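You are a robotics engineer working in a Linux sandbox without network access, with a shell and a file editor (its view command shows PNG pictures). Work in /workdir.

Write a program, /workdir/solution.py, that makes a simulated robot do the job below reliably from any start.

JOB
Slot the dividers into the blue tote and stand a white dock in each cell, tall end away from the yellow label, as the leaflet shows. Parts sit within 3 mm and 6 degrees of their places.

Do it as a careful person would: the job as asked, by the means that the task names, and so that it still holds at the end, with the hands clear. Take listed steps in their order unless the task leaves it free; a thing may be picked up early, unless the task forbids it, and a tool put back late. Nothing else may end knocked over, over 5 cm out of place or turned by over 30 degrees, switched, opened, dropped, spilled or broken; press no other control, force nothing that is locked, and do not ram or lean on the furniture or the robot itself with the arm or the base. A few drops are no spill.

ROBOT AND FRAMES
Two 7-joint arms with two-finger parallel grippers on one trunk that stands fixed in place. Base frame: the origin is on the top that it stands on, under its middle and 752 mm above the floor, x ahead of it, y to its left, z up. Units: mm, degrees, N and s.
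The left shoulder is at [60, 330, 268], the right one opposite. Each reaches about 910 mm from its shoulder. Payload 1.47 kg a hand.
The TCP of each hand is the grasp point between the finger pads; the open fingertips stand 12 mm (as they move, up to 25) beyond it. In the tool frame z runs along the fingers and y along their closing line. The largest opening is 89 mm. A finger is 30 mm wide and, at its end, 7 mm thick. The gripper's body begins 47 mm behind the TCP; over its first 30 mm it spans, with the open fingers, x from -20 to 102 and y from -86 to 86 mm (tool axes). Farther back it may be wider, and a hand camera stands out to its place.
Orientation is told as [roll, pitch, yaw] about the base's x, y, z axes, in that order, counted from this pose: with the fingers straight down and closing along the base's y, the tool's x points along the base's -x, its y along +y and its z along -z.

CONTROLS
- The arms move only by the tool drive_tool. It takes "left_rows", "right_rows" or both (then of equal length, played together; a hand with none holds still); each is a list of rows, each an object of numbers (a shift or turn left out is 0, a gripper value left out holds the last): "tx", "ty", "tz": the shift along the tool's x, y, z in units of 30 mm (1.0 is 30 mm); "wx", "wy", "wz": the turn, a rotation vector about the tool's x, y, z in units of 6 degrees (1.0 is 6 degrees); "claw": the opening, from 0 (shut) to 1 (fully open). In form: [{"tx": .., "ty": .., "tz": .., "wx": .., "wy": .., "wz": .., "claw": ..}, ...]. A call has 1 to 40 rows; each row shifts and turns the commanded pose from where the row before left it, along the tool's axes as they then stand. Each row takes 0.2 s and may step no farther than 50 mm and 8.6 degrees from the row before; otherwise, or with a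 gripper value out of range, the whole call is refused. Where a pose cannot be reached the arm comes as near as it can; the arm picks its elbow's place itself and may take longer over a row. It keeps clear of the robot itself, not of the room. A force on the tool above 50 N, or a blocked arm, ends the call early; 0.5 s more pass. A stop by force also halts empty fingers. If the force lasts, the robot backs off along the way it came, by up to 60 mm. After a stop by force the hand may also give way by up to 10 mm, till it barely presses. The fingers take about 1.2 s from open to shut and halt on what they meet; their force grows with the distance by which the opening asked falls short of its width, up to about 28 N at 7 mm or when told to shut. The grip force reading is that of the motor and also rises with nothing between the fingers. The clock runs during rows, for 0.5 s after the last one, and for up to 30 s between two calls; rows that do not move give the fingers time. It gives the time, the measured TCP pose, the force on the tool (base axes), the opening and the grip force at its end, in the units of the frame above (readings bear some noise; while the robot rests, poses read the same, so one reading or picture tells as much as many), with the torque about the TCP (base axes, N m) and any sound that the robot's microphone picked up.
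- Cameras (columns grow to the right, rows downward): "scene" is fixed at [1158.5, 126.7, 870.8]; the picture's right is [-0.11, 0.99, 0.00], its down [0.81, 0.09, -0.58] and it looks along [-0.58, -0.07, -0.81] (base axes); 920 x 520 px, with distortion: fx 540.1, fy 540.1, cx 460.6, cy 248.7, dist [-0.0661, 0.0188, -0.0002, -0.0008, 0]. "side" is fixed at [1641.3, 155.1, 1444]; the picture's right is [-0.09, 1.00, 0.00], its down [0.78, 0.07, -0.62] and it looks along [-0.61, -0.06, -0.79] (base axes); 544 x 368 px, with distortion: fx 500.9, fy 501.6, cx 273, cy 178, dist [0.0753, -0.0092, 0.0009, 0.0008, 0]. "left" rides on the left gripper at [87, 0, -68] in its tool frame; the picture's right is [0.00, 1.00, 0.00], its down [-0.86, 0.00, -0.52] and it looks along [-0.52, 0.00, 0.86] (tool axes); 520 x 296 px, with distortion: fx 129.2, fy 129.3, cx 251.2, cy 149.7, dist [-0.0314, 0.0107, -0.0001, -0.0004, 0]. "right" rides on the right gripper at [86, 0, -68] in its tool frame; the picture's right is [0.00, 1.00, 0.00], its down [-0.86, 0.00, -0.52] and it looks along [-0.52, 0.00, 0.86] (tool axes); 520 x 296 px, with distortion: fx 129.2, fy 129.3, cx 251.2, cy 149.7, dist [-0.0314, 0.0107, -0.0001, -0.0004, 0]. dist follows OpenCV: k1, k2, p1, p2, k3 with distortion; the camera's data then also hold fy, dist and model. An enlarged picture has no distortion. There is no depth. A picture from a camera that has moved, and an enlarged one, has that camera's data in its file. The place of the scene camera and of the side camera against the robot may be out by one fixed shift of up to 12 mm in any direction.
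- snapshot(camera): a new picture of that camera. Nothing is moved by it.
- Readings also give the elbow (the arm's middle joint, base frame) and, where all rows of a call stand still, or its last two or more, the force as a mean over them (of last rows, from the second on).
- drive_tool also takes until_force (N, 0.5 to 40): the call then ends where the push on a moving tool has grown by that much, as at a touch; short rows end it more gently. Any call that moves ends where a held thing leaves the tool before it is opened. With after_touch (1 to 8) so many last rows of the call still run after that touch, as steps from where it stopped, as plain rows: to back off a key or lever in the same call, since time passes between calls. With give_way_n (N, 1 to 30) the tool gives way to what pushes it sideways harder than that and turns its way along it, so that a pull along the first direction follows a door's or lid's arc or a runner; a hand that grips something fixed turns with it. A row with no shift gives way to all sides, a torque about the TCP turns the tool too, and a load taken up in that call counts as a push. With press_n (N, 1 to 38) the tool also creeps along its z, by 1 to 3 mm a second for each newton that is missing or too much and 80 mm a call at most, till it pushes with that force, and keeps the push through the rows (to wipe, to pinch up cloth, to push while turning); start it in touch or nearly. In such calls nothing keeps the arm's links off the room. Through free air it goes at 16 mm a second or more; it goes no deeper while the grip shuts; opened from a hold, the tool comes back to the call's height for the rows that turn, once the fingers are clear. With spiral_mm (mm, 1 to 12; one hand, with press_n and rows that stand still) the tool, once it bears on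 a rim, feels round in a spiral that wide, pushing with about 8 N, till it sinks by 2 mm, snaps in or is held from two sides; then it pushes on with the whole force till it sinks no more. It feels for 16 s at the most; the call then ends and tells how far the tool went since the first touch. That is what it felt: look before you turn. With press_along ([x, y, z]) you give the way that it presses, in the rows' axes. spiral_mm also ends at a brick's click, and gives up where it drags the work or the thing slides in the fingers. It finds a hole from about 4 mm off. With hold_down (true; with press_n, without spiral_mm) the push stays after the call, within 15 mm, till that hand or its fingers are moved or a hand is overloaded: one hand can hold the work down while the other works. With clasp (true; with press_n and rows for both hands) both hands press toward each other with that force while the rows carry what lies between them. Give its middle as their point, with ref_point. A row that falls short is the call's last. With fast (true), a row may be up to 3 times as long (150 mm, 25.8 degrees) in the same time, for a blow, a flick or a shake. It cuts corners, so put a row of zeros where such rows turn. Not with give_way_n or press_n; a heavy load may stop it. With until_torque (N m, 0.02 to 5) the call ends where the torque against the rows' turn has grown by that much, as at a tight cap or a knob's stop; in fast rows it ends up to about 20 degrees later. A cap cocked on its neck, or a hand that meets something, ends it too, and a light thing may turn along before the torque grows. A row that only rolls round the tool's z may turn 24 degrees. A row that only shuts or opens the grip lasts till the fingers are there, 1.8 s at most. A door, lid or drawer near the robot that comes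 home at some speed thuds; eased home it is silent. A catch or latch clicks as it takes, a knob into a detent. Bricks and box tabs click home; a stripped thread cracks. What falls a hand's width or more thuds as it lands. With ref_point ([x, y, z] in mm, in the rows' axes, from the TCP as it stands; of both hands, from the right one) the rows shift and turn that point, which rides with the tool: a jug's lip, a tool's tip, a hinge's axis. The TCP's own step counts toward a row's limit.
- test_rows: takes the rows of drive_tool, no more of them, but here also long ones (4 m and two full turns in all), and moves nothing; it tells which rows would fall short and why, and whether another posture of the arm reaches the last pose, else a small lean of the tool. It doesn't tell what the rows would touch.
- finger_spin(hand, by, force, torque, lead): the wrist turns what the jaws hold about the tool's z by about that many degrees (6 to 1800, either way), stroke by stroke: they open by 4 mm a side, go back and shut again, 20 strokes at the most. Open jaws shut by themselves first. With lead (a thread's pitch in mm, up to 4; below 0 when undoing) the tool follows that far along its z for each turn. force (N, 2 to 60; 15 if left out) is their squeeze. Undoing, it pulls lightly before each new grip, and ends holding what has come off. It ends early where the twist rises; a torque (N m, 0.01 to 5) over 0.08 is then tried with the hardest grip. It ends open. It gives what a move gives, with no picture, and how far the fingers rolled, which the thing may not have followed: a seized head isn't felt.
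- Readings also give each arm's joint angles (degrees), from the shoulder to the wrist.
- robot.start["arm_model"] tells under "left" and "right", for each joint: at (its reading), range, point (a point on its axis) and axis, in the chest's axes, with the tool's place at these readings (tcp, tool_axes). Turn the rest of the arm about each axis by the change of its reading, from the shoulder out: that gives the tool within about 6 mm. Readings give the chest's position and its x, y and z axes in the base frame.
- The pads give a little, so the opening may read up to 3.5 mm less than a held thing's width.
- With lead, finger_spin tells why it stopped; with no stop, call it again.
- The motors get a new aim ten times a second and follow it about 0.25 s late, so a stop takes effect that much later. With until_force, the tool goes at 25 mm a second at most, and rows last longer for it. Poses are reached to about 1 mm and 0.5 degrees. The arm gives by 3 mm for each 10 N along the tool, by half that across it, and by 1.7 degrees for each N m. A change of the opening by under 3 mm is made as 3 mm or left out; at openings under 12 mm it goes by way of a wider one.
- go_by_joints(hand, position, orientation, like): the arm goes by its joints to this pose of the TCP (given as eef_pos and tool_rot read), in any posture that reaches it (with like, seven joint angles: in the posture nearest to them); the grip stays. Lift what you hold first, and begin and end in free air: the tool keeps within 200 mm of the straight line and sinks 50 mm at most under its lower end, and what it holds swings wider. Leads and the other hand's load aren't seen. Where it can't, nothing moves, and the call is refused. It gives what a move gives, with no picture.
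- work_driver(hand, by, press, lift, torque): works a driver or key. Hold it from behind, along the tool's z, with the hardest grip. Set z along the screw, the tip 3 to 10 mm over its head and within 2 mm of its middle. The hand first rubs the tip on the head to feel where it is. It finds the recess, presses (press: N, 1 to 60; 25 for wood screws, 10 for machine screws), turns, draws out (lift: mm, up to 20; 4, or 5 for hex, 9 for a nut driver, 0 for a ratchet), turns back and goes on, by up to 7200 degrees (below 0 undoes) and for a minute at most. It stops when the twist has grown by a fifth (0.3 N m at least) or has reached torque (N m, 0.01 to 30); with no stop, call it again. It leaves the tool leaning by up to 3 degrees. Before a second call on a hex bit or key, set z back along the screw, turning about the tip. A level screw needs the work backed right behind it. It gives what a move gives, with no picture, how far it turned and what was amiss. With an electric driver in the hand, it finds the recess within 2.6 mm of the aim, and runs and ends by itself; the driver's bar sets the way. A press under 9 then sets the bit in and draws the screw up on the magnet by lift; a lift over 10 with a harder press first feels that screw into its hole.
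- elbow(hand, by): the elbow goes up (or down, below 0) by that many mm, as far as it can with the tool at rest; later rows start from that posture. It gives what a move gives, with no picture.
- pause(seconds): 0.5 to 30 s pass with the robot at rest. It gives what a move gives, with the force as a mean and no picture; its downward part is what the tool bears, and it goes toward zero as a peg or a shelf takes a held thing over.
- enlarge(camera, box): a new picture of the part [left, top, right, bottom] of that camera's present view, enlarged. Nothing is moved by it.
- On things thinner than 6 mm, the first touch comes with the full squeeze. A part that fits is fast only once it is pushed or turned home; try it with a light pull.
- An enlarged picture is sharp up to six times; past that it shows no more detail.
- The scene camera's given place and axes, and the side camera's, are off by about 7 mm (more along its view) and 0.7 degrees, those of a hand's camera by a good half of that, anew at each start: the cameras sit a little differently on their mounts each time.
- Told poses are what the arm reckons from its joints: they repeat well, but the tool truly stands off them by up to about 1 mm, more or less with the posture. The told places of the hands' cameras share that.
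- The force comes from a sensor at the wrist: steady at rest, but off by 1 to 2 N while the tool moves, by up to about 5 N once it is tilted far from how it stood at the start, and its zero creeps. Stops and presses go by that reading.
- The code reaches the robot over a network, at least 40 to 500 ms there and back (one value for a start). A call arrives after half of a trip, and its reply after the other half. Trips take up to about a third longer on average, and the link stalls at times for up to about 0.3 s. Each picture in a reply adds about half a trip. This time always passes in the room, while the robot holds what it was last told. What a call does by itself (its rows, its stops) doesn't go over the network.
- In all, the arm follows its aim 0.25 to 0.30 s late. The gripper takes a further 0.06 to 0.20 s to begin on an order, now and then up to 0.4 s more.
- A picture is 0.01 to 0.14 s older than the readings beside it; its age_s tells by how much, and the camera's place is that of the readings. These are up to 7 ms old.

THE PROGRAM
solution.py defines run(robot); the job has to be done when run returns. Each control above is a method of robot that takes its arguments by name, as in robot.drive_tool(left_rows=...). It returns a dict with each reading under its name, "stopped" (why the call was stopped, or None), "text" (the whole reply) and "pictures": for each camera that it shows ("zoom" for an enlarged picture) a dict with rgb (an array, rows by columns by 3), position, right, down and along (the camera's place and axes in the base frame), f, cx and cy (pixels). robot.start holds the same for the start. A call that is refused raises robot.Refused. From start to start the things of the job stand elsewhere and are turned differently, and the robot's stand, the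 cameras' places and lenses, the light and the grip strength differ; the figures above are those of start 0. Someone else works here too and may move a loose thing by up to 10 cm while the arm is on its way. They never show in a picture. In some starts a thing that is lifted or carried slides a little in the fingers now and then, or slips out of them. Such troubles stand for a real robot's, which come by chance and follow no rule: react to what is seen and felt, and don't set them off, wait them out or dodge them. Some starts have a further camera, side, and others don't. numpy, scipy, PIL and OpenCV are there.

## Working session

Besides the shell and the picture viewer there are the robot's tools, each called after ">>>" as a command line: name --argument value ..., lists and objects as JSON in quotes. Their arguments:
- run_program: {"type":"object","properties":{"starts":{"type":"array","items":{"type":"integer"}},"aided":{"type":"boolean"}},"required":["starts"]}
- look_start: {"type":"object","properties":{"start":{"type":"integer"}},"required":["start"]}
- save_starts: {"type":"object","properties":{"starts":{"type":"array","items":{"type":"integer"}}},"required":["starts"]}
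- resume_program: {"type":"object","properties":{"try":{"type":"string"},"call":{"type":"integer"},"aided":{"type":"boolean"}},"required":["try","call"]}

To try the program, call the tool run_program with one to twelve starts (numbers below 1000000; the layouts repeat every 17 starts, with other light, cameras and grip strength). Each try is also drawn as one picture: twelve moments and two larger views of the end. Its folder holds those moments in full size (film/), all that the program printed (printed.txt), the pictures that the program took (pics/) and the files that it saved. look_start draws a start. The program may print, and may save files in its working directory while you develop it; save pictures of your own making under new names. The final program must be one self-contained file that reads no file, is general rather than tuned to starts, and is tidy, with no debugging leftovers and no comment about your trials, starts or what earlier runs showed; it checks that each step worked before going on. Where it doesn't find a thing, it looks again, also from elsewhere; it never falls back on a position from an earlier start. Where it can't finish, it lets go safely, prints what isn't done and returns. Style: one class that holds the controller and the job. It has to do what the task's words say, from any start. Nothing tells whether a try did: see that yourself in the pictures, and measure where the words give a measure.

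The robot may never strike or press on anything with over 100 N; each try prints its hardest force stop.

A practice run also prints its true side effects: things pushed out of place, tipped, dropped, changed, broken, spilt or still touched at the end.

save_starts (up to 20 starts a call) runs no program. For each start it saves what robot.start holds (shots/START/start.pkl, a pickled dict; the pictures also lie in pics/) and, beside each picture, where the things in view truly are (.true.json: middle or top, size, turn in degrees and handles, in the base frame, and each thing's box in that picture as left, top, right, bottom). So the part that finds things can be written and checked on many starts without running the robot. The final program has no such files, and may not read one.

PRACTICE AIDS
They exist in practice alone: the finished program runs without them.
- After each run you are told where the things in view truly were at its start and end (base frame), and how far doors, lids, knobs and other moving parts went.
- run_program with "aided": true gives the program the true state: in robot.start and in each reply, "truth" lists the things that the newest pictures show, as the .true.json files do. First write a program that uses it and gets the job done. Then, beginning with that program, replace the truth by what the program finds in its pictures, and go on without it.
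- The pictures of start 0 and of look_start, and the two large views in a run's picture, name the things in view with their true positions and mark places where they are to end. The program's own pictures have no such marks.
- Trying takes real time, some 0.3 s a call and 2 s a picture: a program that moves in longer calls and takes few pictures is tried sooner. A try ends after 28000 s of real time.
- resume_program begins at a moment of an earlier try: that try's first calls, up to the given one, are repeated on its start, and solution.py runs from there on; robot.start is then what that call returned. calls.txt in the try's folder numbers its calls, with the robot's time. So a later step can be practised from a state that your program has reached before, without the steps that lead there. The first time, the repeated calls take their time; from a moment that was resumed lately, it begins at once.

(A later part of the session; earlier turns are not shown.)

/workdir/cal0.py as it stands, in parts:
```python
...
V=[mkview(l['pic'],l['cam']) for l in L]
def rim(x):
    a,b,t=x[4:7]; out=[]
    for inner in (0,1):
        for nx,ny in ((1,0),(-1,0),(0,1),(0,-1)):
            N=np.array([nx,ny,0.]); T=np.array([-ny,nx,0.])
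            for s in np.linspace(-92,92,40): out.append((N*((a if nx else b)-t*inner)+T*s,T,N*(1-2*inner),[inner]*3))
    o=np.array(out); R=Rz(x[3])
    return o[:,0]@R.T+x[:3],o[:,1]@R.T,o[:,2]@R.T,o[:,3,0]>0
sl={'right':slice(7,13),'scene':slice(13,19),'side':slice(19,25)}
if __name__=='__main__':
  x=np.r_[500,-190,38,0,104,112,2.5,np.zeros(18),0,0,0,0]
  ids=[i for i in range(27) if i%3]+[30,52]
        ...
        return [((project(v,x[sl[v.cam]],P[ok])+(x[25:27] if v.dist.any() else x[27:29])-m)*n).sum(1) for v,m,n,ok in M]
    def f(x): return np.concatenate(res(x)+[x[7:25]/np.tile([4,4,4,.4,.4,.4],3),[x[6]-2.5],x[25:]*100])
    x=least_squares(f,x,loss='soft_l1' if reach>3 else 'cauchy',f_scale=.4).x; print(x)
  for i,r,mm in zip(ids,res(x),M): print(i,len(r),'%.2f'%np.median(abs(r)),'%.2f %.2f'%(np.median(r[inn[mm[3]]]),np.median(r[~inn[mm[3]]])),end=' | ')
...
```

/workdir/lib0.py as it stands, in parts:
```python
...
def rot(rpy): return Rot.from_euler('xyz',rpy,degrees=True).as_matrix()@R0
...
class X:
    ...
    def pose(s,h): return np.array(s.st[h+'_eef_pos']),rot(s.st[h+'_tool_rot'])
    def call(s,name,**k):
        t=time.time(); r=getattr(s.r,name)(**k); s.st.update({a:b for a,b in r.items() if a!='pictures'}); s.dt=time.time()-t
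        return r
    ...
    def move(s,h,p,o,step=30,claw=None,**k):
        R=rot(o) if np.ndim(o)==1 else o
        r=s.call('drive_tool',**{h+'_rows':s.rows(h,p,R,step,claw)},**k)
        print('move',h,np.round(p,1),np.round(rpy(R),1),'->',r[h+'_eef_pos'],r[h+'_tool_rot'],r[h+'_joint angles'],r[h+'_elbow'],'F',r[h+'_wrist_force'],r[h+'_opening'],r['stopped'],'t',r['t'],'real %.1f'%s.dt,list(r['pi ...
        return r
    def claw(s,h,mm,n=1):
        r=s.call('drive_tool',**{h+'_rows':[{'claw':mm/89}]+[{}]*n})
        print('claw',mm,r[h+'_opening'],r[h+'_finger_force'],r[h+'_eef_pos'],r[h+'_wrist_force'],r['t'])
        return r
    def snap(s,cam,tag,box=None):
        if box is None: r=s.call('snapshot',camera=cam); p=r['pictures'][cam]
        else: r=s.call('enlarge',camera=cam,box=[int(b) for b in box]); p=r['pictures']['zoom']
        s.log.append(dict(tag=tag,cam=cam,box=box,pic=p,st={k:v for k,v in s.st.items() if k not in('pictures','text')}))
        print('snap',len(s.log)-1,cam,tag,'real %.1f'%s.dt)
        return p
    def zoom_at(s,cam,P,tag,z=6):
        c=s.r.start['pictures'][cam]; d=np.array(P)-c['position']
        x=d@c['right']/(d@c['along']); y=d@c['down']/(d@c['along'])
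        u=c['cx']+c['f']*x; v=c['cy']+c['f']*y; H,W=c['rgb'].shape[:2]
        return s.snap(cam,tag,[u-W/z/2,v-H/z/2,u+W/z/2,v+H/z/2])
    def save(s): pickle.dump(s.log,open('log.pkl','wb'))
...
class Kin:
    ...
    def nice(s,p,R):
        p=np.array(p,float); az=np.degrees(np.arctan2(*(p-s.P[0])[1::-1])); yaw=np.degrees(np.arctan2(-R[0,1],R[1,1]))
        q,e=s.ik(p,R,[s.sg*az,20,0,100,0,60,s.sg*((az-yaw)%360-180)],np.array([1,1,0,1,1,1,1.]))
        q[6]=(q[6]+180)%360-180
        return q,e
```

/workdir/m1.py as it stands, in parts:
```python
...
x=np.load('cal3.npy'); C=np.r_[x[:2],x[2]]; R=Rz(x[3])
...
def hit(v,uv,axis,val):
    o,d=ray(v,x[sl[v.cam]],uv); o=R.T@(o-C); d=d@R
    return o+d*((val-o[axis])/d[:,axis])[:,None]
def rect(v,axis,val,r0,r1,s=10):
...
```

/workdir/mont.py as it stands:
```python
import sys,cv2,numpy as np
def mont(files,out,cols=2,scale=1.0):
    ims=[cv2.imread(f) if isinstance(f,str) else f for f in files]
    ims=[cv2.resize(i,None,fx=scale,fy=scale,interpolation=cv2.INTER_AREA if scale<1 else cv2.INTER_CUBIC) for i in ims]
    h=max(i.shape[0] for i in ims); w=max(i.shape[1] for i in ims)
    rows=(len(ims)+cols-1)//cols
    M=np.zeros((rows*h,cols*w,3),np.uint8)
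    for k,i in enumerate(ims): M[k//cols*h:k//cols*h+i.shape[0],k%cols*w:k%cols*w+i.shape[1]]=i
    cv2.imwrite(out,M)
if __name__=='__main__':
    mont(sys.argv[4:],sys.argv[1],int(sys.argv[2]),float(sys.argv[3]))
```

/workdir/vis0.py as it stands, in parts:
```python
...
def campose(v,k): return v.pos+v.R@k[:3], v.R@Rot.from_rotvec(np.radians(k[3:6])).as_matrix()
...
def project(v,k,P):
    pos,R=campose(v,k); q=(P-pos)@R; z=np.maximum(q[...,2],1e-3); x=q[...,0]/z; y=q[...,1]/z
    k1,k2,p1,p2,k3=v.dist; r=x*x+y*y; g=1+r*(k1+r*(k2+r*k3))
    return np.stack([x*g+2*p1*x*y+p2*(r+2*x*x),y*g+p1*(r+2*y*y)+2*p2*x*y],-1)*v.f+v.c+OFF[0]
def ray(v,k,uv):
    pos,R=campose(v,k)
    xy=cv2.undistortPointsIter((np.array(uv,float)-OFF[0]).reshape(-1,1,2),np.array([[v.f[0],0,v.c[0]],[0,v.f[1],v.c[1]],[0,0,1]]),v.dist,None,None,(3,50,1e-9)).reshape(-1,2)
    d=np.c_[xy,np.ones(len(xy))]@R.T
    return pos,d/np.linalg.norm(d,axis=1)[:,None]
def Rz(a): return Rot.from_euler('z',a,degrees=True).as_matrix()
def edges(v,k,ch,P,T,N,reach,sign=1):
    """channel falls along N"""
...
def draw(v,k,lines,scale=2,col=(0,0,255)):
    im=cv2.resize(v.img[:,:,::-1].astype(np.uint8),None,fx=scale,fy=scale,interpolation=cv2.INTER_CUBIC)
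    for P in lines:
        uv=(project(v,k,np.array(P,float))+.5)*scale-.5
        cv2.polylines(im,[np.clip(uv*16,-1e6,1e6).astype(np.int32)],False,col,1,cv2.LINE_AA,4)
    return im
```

View /workdir/v/a.png

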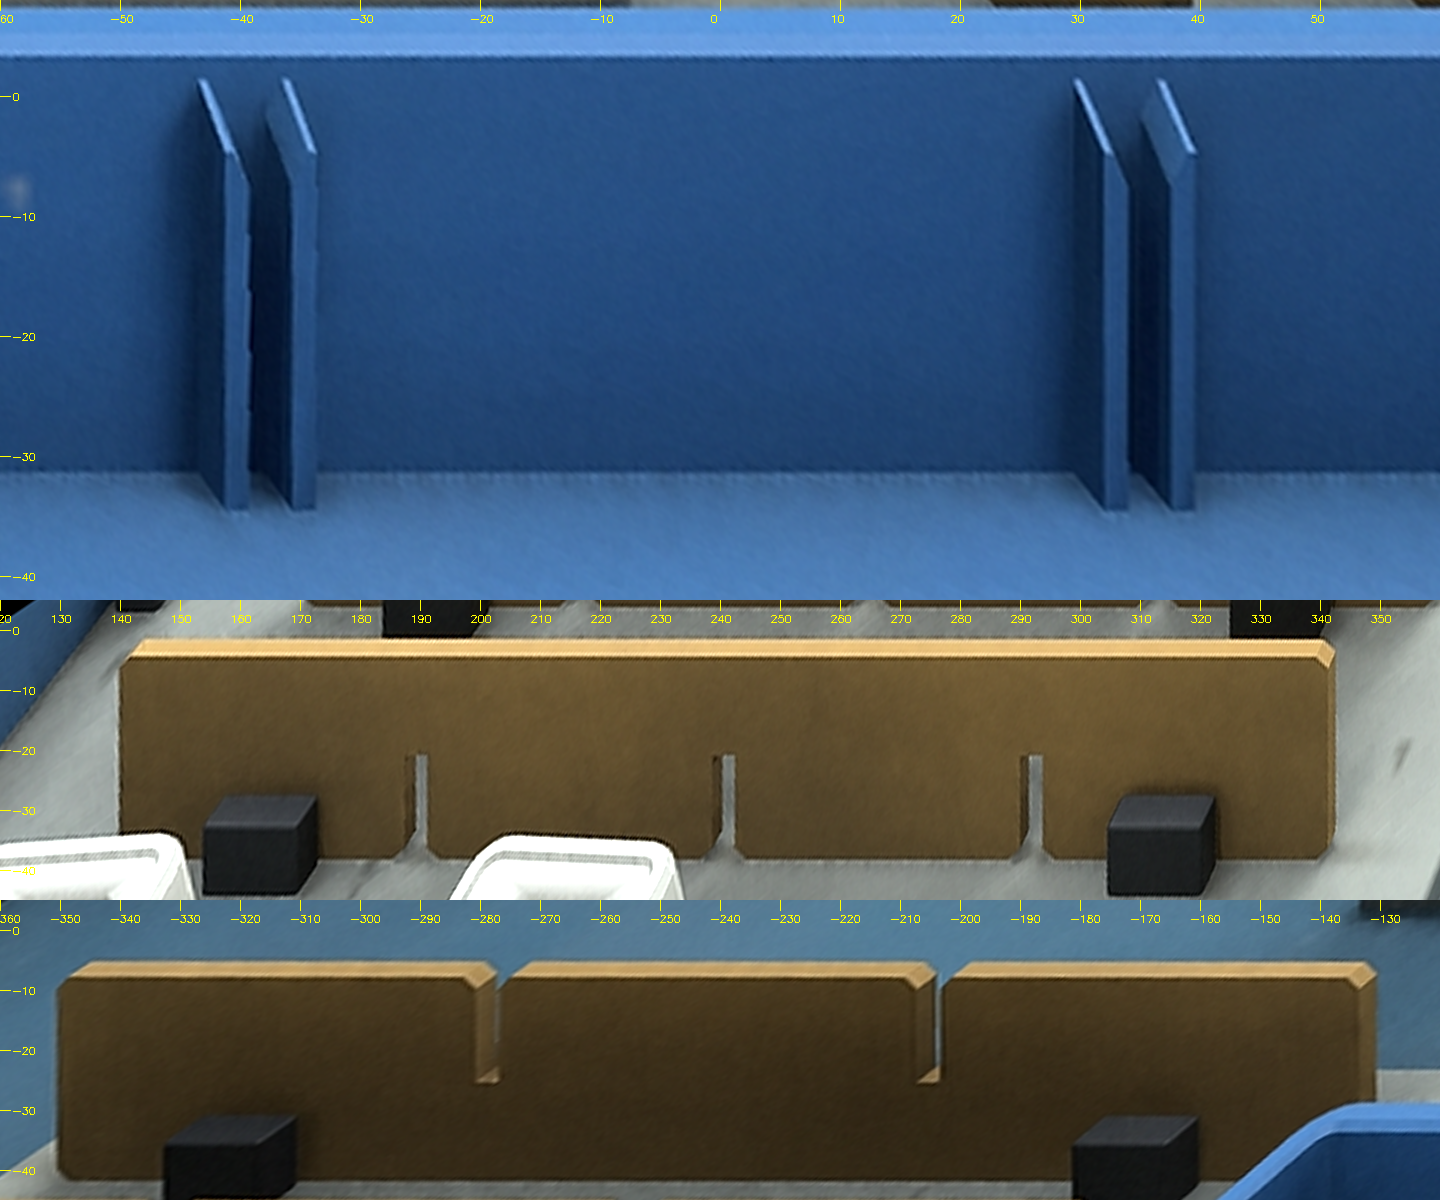

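```bash
cd /workdir && python3 - <<'E'
s=open('cal0.py').read()
s=s.replace("out.append((N*((a if nx else b)-t*inner)+T*s,","out.append((N*(((101.6 if nx else 108.9) if inner else (a if nx else b)))+T*s-[0,0,t*inner],")
s=s.replace("[x[6]-2.5],","[x[6]-1.5,x[3]*1000],").replace("500,-190,38,0,104,112,2.5","500,-195,39,0,104.6,112,1.5").replace("loss='soft_l1' if reach>3 else 'cauchy'","loss='soft_l1'")
open('cal0.py','w').write(s)
E
python3 cal0.py | tail -3 | cut -c1-600
cat > m2.py <<'E'
from m1 import *
from mont import mont
def tri(obs):
    A=np.zeros((3,3));b=np.zeros(3);ls=[]
    for i,uv in obs:
        o,d=ray(V[i],x[sl[V[i].cam]],uv); M=np.eye(3)-np.outer(d[0],d[0]); A+=M;b+=M@o; ls.append((M,o))
    P=np.linalg.solve(A,b); return P,[np.linalg.norm(M@(P-o)) for M,o in ls]
D=np.array([667,-287,0]);RD=Rz(4)
pts={'pinL':[(32,(250,196)),(34,(243,214)),(36,(285,174)),(38,(291,163)),(42,(271,141))],
'pinR':[(32,(269,196)),(34,(268,214)),(36,(285,189)),(38,(291,191)),(42,(243,141))],
'tallL':[(32,(201,107)),(34,(175,28)),(38,(120,114)),(36,(160,144))],
'tallR':[(32,(312,108)),(34,(333,27)),(38,(141,247)),(36,(171,227))],
'lowL':[(32,(220,230)),(34,(200,275)),(38,(376,106)),(42,(333,37)),(44,(296,142))],
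'lowR':[(32,(303,230)),(34,(317,276)),(38,(364,230)),(42,(182,39)),(44,(220,142))],
'pk_tall_L':[(32,(239,128)),(34,(226,74)),(38,(156,140))],
'pk_tall_R':[(32,(290,128)),(34,(296,74)),(38,(164,205))],
'pk_low_L':[(32,(243,169)),(34,(232,165)),(38,(244,137)),(42,(280,191))],
'pk_low_R':[(32,(286,169)),(34,(291,165)),(38,(243,198)),(42,(220,191))],
}
for n,o in pts.items():
    P,e=tri(o); print(n,RD.T@(P-D),np.array(e))
mont([rect(V[56],2,-39,(-900,520),(-330,560),1),rect(V[57],2,-48,(-900,520),(-330,560),1)],'v/a.png',2,.68)
mont([V[i].img[:,:,::-1].astype(np.uint8) for i in (55,49)],'v/b.png',2,1)
E
python3 m2.py
```

```text
[ 499.55 -195.17   39.58    0.    105.12  112.31    1.19    3.28   -2.48   -3.04   -0.05   -0.57   -0.12   -5.2     7.03   -0.41   -0.16    0.31   -0.13    0.     -0.     -0.      0.      0.
    0.     -0.      0.     -0.     -0.  ]
1 116 0.21 0.03 -0.15 | 2 158 0.18 0.02 -0.04 | 4 85 0.15 0.19 -0.06 | 5 174 0.25 -0.06 0.07 | 7 119 0.34 0.16 0.32 | 8 178 0.22 -0.02 -0.06 | 10 95 0.41 0.42 -0.40 | 11 142 0.53 0.64 -0.39 | 13 136 0.19 -0.14 -0.06 | 14 168 0.26 -0.05 0.12 | 16 44 0.52 0.05 -0.68 | 17 161 0.37 -0.31 -0.03 | 19 54 0.30 -0.23 0.36 | 20 128 0.36 -0.36 0.28 | 22 91 0.38 -0.18 -0.00 | 23 126 0.30 -0.18 -0.12 | 25 222 0.12 -0.23 -0.04 | 26 153 0.18 -0.41 -0.13 | 30 22 0.22 -0.05 0.29 | 52 240 0.09 0.13 0.06 | 
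pinL [-2.59 -9.38 38.3 ] [1.94 1.91 1.25 4.07 2.35]
pinR [ 0.82 -8.3  45.63] [3.35 1.72 1.4  4.15 1.48]
tallL [-1.55 31.56 36.44] [14.84 13.62 17.1  11.98]
tallR [ 7.67 28.12 65.12] [13.57  7.65 15.24  5.43]
lowL [-11.94 -28.56  37.19] [ 5.06  6.97 24.76  7.22  5.78]
lowR [  8.42 -27.75  43.59] [ 6.29  6.57 22.43  4.4   8.98]
pk_tall_L [ 0.41 22.64 43.78] [4.7  4.95 9.61]
pk_tall_R [ 6.25 22.87 53.29] [5.8  3.74 8.77]
pk_low_L [-2.18  2.77 38.72] [ 3.16  3.66 10.64  4.03]
pk_low_R [ 5.72  3.41 47.46] [4.87 2.94 9.2  3.58]
```

View /workdir/v/a.png

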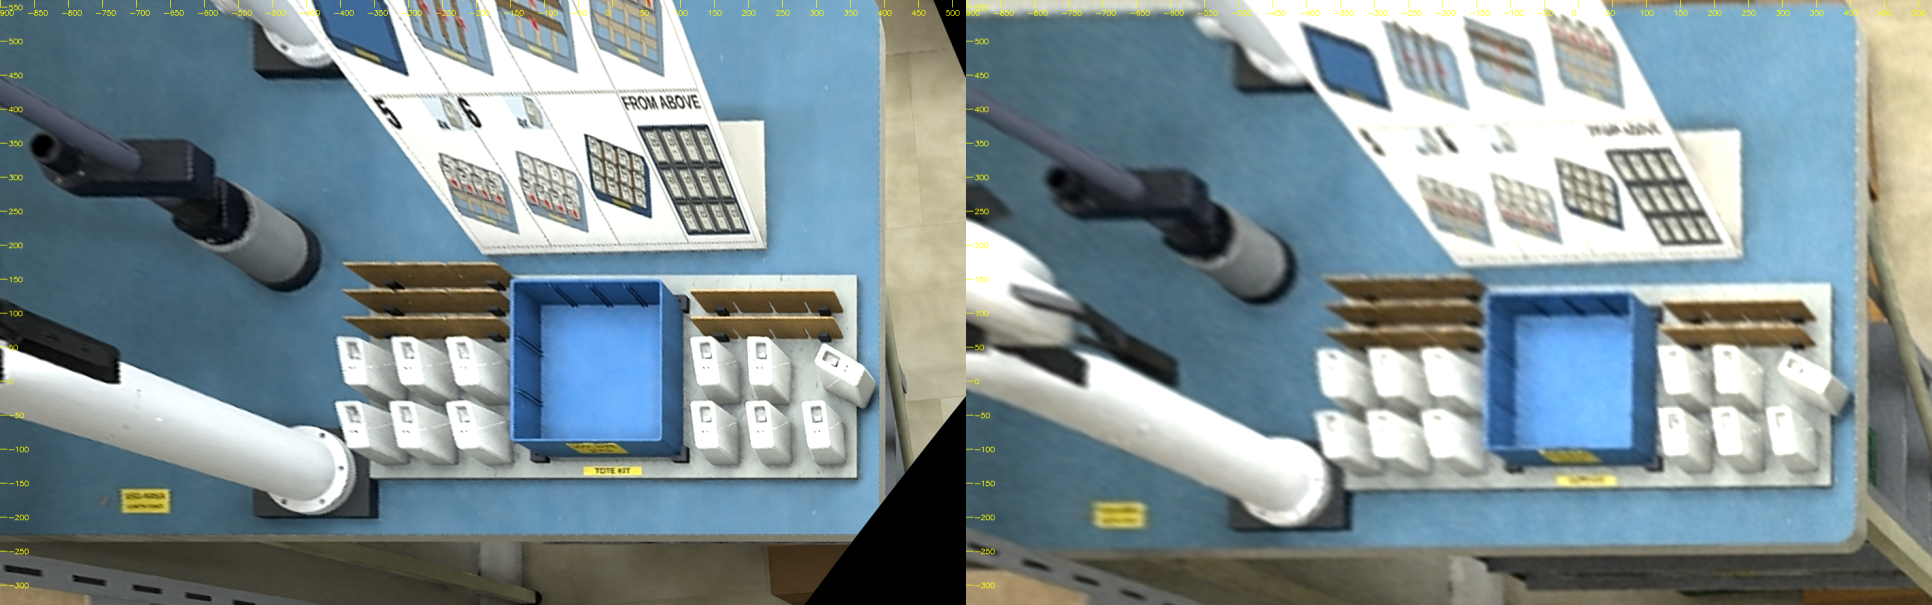

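View /workdir/v/b.png

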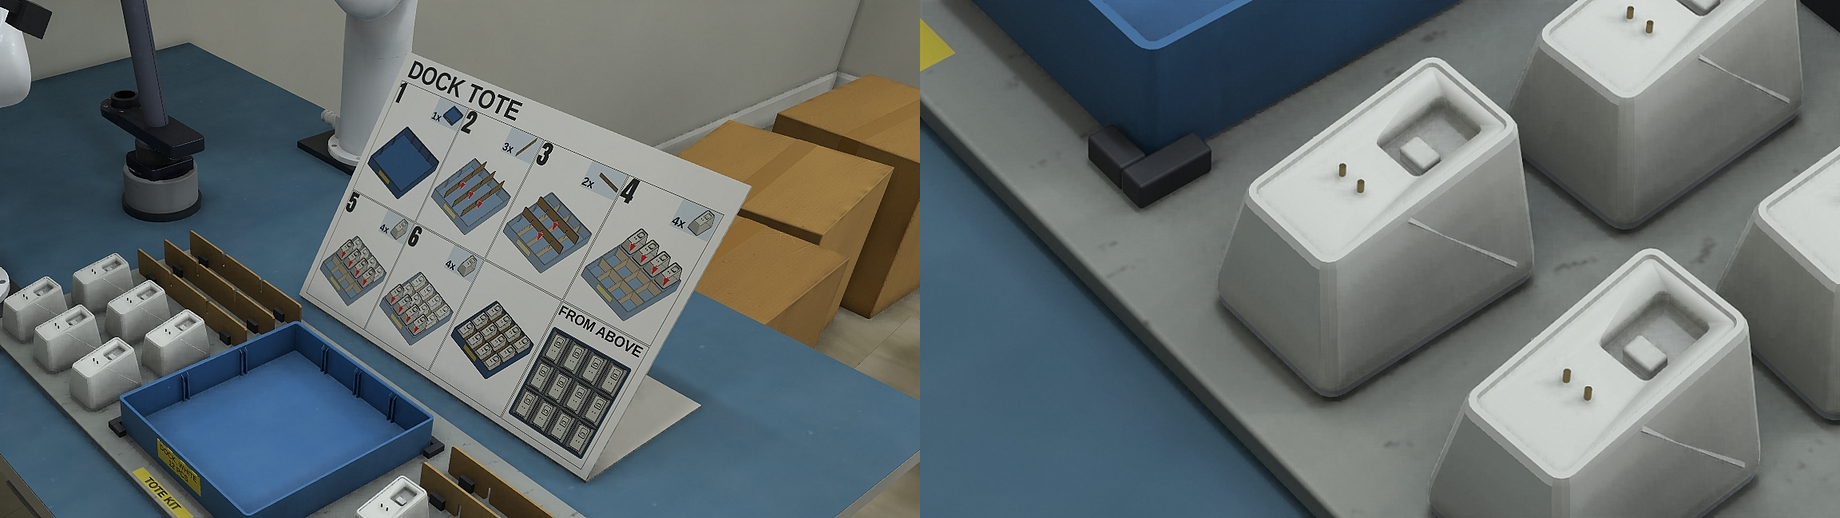

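```bash
cd /workdir && cat > m3.py <<'E'
from m1 import *
from mont import mont
def rrect(w0,w1,y0,y1,z0,z1,r,n=14):
    c=np.array([[-w0,y0,z0],[w0,y0,z0],[w1,y1,z1],[-w1,y1,z1]]); P=[];T=[];N=[]
    for i in range(4):
        a,b=c[i],c[(i+1)%4]; l=np.linalg.norm(b-a); t=(b-a)/l
        for s in np.linspace(r,l-r,n): P.append(a+t*s);T.append(t);N.append([t[1],-t[0],0])
    return np.array(P),np.array(T),np.array(N),c[[0,1,2,3,0]]
ids=[32,34,36,38,40,42,44,49]
def model(p):
    t=rrect(*p[4:10],4); b=rrect(22,22,-33,33,p[10],p[10],6); k=rrect(p[11],p[11],*p[12:16],3,6)
    P,T,N=[np.vstack([t[i],b[i],k[i]*(-1 if i==2 else 1)]) for i in range(3)]
    R=Rz(p[3]); return P@R.T+p[:3],T@R.T,N@R.T,np.r_[[0]*56,[1]*56,[2]*24],[l@R.T+p[:3] for l in (t[3],b[3],k[3])]
p=np.r_[667,-287,0,4,16.5,16,-29,28,38,48,1,8,4,21,38,42,np.zeros(3*len(ids))]
for reach in (14,10,6,4,3):
    M=[];P,T,N,kind,_=model(p)
    for j,i in enumerate(ids):
        v=V[i];k=x[sl[v.cam]]; Pj=P+p[16+3*j:19+3*j]
        m,n,g,ok=edges(v,k,v.img.mean(2),Pj,T,N,reach)
        d=campose(v,k)[0]-P
        ok&=(g>3)&((kind!=1)|((d*N).sum(1)/d[:,2]>.1)); M.append((v,k,m[ok],n[ok],ok))
    def res(p):
        P=model(p)[0]
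        return [((project(v,k,P[ok]+p[16+3*j:19+3*j])-m)*n).sum(1) for j,(v,k,m,n,ok) in enumerate(M)]
    p=least_squares(lambda p:np.concatenate(res(p)+[p[16:]*2,[p[2]*100]]),p,loss='soft_l1',f_scale=.4).x
print(p[:16]);print(p[16:].reshape(-1,3).T); print([round(float(np.median(abs(r))),2) for r in res(p)])
mont([draw(V[i],x[sl[V[i].cam]],[l+p[16+3*j:19+3*j] for l in model(p)[4]],1.5 if i!=49 else 1)[:444,150:650] for j,i in enumerate(ids)],'v/a.png',4,.9)
def tri(obs):
    A=np.zeros((3,3));b=np.zeros(3);ls=[]
    for i,uv in obs:
        o,d=ray(V[i],x[sl[V[i].cam]],uv); o=o-p[16+3*ids.index(i):][:3]; M=np.eye(3)-np.outer(d[0],d[0]); A+=M;b+=M@o; ls.append((M,o))
    P=np.linalg.solve(A,b); return Rz(p[3]).T@(P-p[:3]),np.array([np.linalg.norm(M@(P-o)) for M,o in ls])
print(tri([(32,(250,200)),(34,(243,214)),(36,(285,189)),(38,(291,191)),(42,(271,141)),(49,(422,166))]))
print(tri([(32,(269,200)),(34,(268,214)),(36,(285,174)),(38,(291,163)),(42,(243,141)),(49,(440,182))]))
print('leaf foot',hit(V[55],[(300,298),(587,481),(702,405)],2,-48))
print('leaf top',hit(V[55],[(414,54)],0,-195),hit(V[55],[(751,186)],0,220))
E
python3 m3.py
```

```text
[ 667.28 -287.97   -0.      0.89   16.34   15.16  -27.64   27.65   37.73   50.2     3.84    6.54    3.97   23.86   40.82   45.7 ]
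[[  0.61   0.44  -2.31  -0.55  -0.21  -0.07   0.27   0.07]
 [  1.57   0.04  -0.14  -0.6    1.63  -0.11 -12.06   0.28]
 [  2.05   1.25  -3.75  -1.2   -1.65  -0.31   4.     0.31]]
[0.34, 0.3, 0.92, 0.48, 0.42, 0.25, 0.51, 0.28]
(array([-4.14, -7.78, 42.81]), array([0.2 , 0.22, 0.48, 0.44, 0.15, 0.45]))
(array([ 2.37, -7.79, 42.78]), array([0.06, 0.16, 0.35, 0.77, 0.05, 0.58]))
leaf foot [[-193.29  191.22  -48.  ]
 [ 221.98  204.78  -48.  ]
 [ 218.41  394.79  -48.  ]]
leaf top [[-195.    346.33  212.5 ]] [[220.   348.01 216.19]]
```

View /workdir/v/a.png

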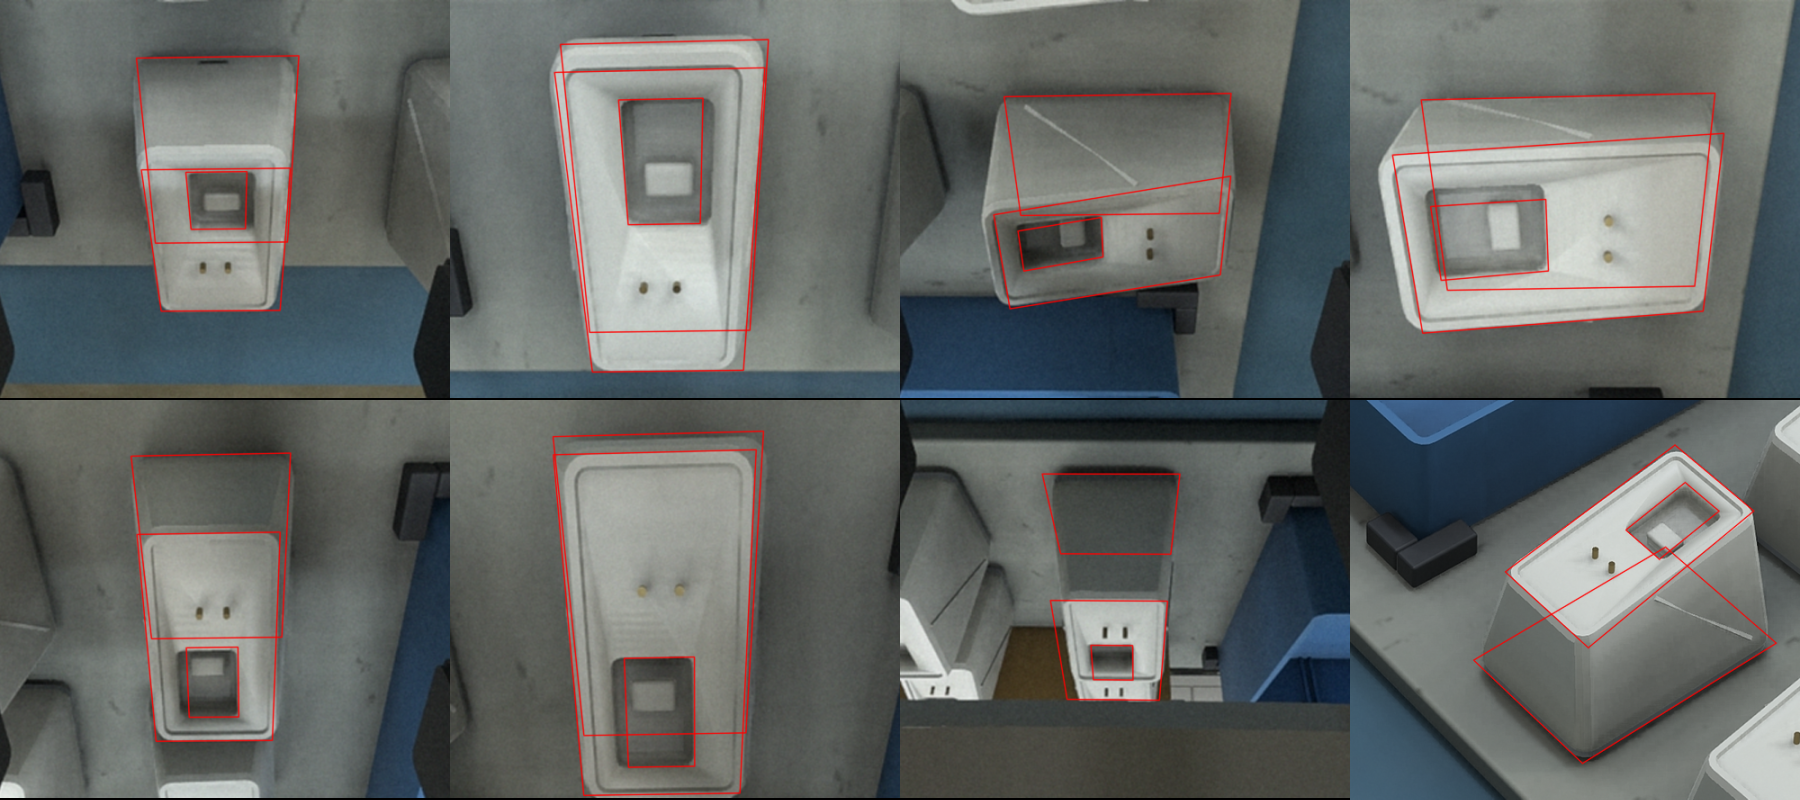

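```bash
cd /workdir && sed -i 's/ids=\[32,34,36,38,40,42,44,49\]/ids=[32,34,36,38,40,42,49]/; s/p=np.r_\[667,-287,0,4,16.5,16,-29,28,38,48,1,8,4,21,38,42/p=np.r_[666.6,-287,0,1,16.3,15.2,-28.5,28,38.5,49,3,7.5,3,23,40,44/; s/(14,10,6,4,3)/(6,4,3,3,2)/; s/p\[16:\]\*2/p[16:]*(20 if reach>3 else 4)/' m3.py && sed -i "s/loss='soft_l1',f_scale=.4/loss='cauchy' if reach<4 else 'soft_l1',f_scale=.8/" m3.py && python3 m3.py | head -7
```

```text
[ 667.07 -287.37   -0.      1.05   15.99   16.16  -28.27   30.16   38.62   46.85    3.57    6.17    3.04   23.18   42.03   45.64]
[[ 0.51  0.35 -0.7  -0.05 -0.05  0.11 -0.14]
 [ 0.12  0.08 -0.15 -0.08  0.27 -0.02 -0.08]
 [-0.01  0.17 -0.82  0.02  0.   -0.33  0.03]]
[0.15, 0.19, 0.33, 0.22, 0.3, 0.18, 0.27]
(array([-3.85, -8.47, 42.92]), array([0.16, 0.07, 0.6 , 0.1 , 0.34, 0.39]))
(array([ 2.66, -8.5 , 42.95]), array([0.17, 0.16, 0.61, 0.32, 0.33, 0.48]))
```

View /workdir/v/a.png

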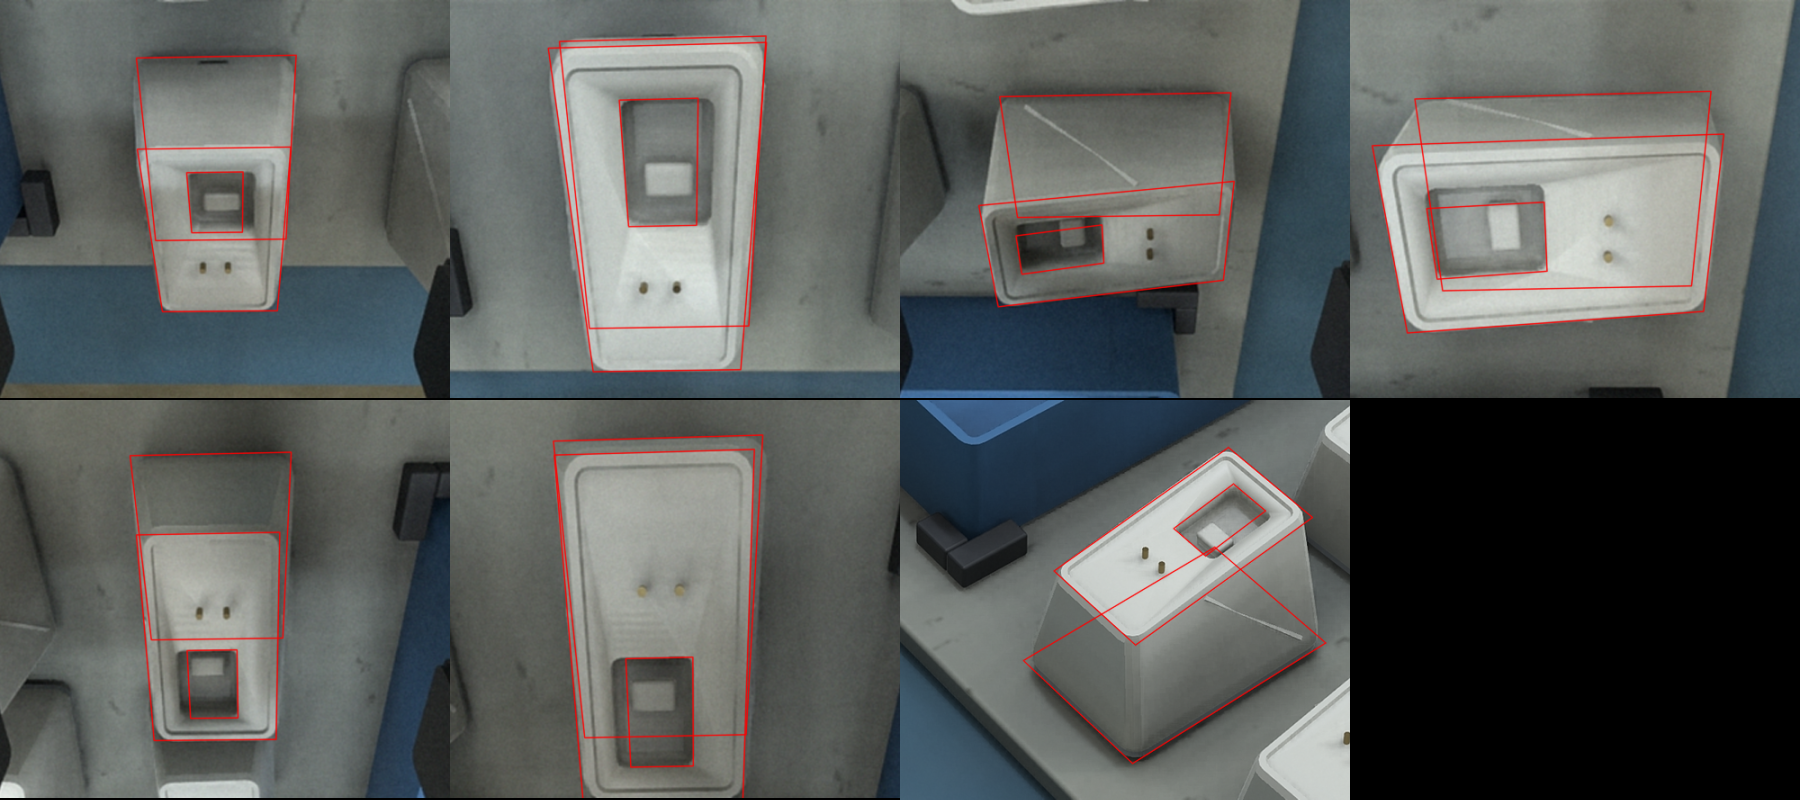

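```bash
cd /workdir
cat lib0.py - > solution.py <<'E'
def run(robot):
    x=X(robot); h='right'; K=Kin(robot.start,h)
    def go(p,o,K=K,h=h):
        q,e=K.nice(p,rot(o))
        x.call('go_by_joints',hand=h,position=[float(v) for v in p],orientation=[float(v) for v in o],like=[float(v) for v in q])
    def tr(ids):
        x.snap('scene','t'); T=x.st['truth']; print('TRUTH',len(T),[(T[i]['centre'],T[i]['yaw'],T[i]['tilt']) for i in ids])
    def pics(tag):
        x.snap(h,tag); x.snap(h,tag,[120,0,380,148]); x.snap(h,tag,[165,110,338,209]); x.zoom_at('scene',x.pose(h)[0]-[0,0,25],tag,3.5)
    go([300,500,420],[0,0,90],Kin(robot.start,'left'),'left')
    go([500,-195,150],[0,0,-90]); x.snap(h,'f',[165,140,338,239])
    x.claw(h,0); x.snap(h,'f',[208,145,295,195])
    x.move(h,[500,-195,40],[0,0,-90]); x.snap(h,'f',[208,145,295,195]); x.move(h,[500,-195,20],[0,0,-90],step=1,until_force=3)
    x.move(h,[500,-195,120],[0,0,-90],claw=.25)
    x.move(h,[260,-131,120],[0,0,-179.99]); x.move(h,[260,-131,70],[0,0,180]); pics('prediv'); x.move(h,[260,-131,42],[0,0,180],until_force=8)
    x.claw(h,0); x.move(h,[260,-131,130],[0,0,180],step=15); tr([0]); pics('div')
    x.move(h,[500,-195,130],[0,0,-90]); x.move(h,[500,-195,86],[0,0,-90]); x.move(h,[500,-195,86],[0,0,-90]); tr([0]); pics('div')
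    x.move(h,[500,-195,40],[0,0,-90],step=2,until_force=6); tr([0]); pics('div')
    x.claw(h,15); x.move(h,[500,-195,130],[0,0,-90]); tr([0])
    x.move(h,[725,-131,100],[0,0,-179.99],claw=.25); x.move(h,[725,-131,42],[0,0,180],until_force=8)
    x.claw(h,0); x.move(h,[725,-131,130],[0,0,180],step=15); tr([3])
    x.move(h,[485,-158.3,130],[0,0,180]); x.move(h,[485,-158.3,86],[0,0,180]); x.move(h,[485,-158.3,86],[0,0,180]); pics('div')
    x.move(h,[485,-158.3,40],[0,0,180],step=2,until_force=6); tr([3]); pics('div')
    x.claw(h,15); x.move(h,[485,-158.3,130],[0,0,180]); tr([3])
    for (px,py,yw,i,zt,cell) in ((667,-287,1,11,36,(525.7,-121.6)),(667,-199,3,14,30,(474.3,-121.6))):
        x.move(h,[px,py+3,130],[0,0,-90+yw],claw=.65); x.move(h,[px,py+3,zt+24.4],[0,0,-90+yw]); pics('predock')
        x.claw(h,0); tr([i]); x.move(h,[px,py+3,130],[0,0,-90+yw],step=15); pics('dock'); tr([i])
        r=x.call('pause',seconds=20); print(r['right_wrist_force'],r['right_opening']); tr([i])
        x.move(h,[cell[0],cell[1]+3,130],[0,0,-90]); x.move(h,[cell[0],cell[1]+3,106],[0,0,-90]); pics('dock'); tr([i])
        x.move(h,[cell[0],cell[1]+3,50],[0,0,-90],step=2,until_force=4); pics('dock'); tr([i])
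        x.claw(h,42); x.move(h,[cell[0],cell[1]+3,130],[0,0,-90]); tr([i])
    x.save()
E
```

```text
(no output)
```

>>> run_program --starts '[3]' --aided true

```text
start 3: the program ran to its end; ended at 140 s after 125 calls; force stops 0; side effects: none; picture: runs/007_start3/film.png
truly, at the start (base frame, mm): long divider middle [260.0, -131.0, 17.0], turned 0.0 degrees; long divider middle [260.0, -93.0, 17.0], turned 0.0 degrees; long divider middle [260.0, -55.0, 17.0], turned 0.0 degrees; cross divider middle [740.0, -131.0, 17.0], turned 0.0 degrees; cross divider middle [740.0, -93.0, 17.0], turned 0.0 degrees; white charging dock middle [333.0, -287.0, 24.0], turned 4.0 degrees; white charging dock middle [253.0, -287.0, 24.0], turned 0.0 degrees; white charging dock middle [181.0, -287.0, 24.0], turned 3.0 degrees; white charging dock middle [332.0, -199.0, 24.0], turned 4.0 degrees; white charging dock middle [256.0, -199.0, 24.0], turned 1.0 degrees; white charging dock middle [180.0, -199.0, 24.0], turned -3.0 degrees; white charging dock middle [667.0, -287.0, 24.0], turned 1.0 degrees; white charging dock middle [743.0, -287.0, 24.0], turned 3.0 degrees; white charging dock middle [821.0, -287.0, 24.0], turned 4.0 degrees; white charging dock middle [667.0, -199.0, 24.0], turned 3.0 degrees; white charging dock middle [743.0, -199.0, 24.0], turned -2.0 degrees
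truly, at the end (base frame, mm): long divider middle [500.0, -195.0, 21.0], turned 90.0 degrees; long divider middle [260.0, -93.0, 17.0], turned 0.0 degrees; long divider middle [260.0, -55.0, 17.0], turned 0.0 degrees; cross divider middle [500.0, -158.0, 21.0], turned 0.0 degrees; cross divider middle [740.0, -93.0, 17.0], turned 0.0 degrees; white charging dock middle [333.0, -287.0, 24.0], turned 4.0 degrees; white charging dock middle [253.0, -287.0, 24.0], turned 0.0 degrees; white charging dock middle [181.0, -287.0, 24.0], turned 3.0 degrees; white charging dock middle [332.0, -199.0, 24.0], turned 4.0 degrees; white charging dock middle [256.0, -199.0, 24.0], turned 1.0 degrees; white charging dock middle [180.0, -199.0, 24.0], turned -3.0 degrees; white charging dock middle [526.0, -121.0, 28.0], turned 0.0 degrees; white charging dock middle [743.0, -287.0, 24.0], turned 3.0 degrees; white charging dock middle [821.0, -287.0, 24.0], turned 4.0 degrees; white charging dock middle [474.0, -122.0, 28.0], turned 0.0 degrees; white charging dock middle [743.0, -199.0, 24.0], turned -2.0 degrees
0, -272.1, 477.9] F [0.0, -0.1, -0.2] 58.1 None t 101.3 real 0.9 []
move right [ 667.  -196.    54.4] [  0.   0. -87.] -> [667.4, -194.9, 53.8] [0.2, 0.0, -87.1] [18.6, 40.9, -7.7, 88.4, 6.5, 50.9, -84.2] [281.1, -263.0, 454.8] F [0.1, 0.2, -0.2] 58.1 None t 102.5 real 0.6 []
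snap 56 right predock real 0.4
snap 57 right predock real 0.3
snap 58 right predock real 0.3
snap 59 scene predock real 0.6
claw 0 37.4 27.7 [666.8, -195.5, 53.8] [-0.1, -0.2, 0.0] 104.5
snap 60 scene t real 0.8
TRUTH 16 [([667.0, -199.0, 24.0], 4.0, 0)]
move right [ 667 -196  130] [  0.   0. -87.] -> [667.6, -195.2, 130.3] [0.2, 0.0, -86.6] [18.3, 34.8, -7.6, 85.2, 5.0, 60.2, -83.8] [261.0, -271.0, 479.3] F [0.0, 0.3, -0.8] 37.4 None t 106.6 real 2.0 []
snap 61 right dock real 0.4
snap 62 right dock real 0.3
snap 63 right dock real 0.3
snap 64 scene dock real 0.6
snap 65 scene t real 0.7
TRUTH 16 [([668.0, -199.0, 101.0], 4.0, 0)]
[0.2, 0.1, -0.8] 37.4
snap 66 scene t real 1.0
TRUTH 16 [([668.0, -199.0, 100.0], 4.0, 0)]
move right [ 474.3 -118.6  130. ] [  0.   0. -90.] -> [474.0, -117.9, 130.4] [0.0, 0.0, -90.3] [30.3, 6.5, -3.3, 126.3, 0.5, 47.1, -62.9] [135.0, -289.9, 552.8] F [0.1, -0.1, -0.8] 36.6 None t 129.8 real 1.6 []
move right [ 474.3 -118.6  106. ] [  0.   0. -90.] -> [474.9, -118.4, 105.3] [0.1, 0.1, -89.8] [30.0, 9.1, -3.0, 127.7, 0.8, 43.0, -63.8] [146.0, -283.0, 548.9] F [-0.1, 0.1, -0.7] 36.6 None t 130.6 real 0.7 []
snap 67 right dock real 0.4
snap 68 right dock real 0.3
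snap 69 right dock real 0.3
snap 70 scene dock real 0.5
snap 71 scene t real 0.7
TRUTH 16 [([475.0, -122.0, 75.0], 0.0, 0)]
move right [ 474.3 -118.6   50. ] [  0.   0. -90.] -> [474.0, -118.3, 58.0] [0.0, 0.1, -90.3] [29.6, 14.9, -2.6, 129.4, 1.3, 35.6, -63.6] [171.0, -270.1, 538.1] F [-0.2, 0.2, 0.0] 36.6 stopped in row 26 (right hand): the force on the tool changed by as much as was asked; the commanded pose now lies on the row's line, as far along as the tool got t 136.8 real 5.6 []
snap 72 right dock real 0.5
snap 73 right dock real 0.4
snap 74 right dock real 0.4
snap 75 scene dock real 0.7
snap 76 scene t real 0.8
TRUTH 16 [([474.0, -122.0, 28.0], 0.0, 0)]
claw 42 41.4 0.1 [474.4, -119.0, 57.6] [-1.9, 0.4, -0.9] 138.6
move right [ 474.3 -118.6  130. ] [  0.   0. -90.] -> [474.7, -118.5, 130.9] [0.0, -0.2, -89.9] [29.3, 6.6, -2.3, 126.2, 0.1, 47.4, -63.1] [136.0, -289.8, 552.9] F [-0.3, 0.2, 0.1] 41.4 None t 139.8 real 1.4 []
snap 77 scene t real 0.7
TRUTH 16 [([474.0, -122.0, 28.0], 0.0, 0)]
```

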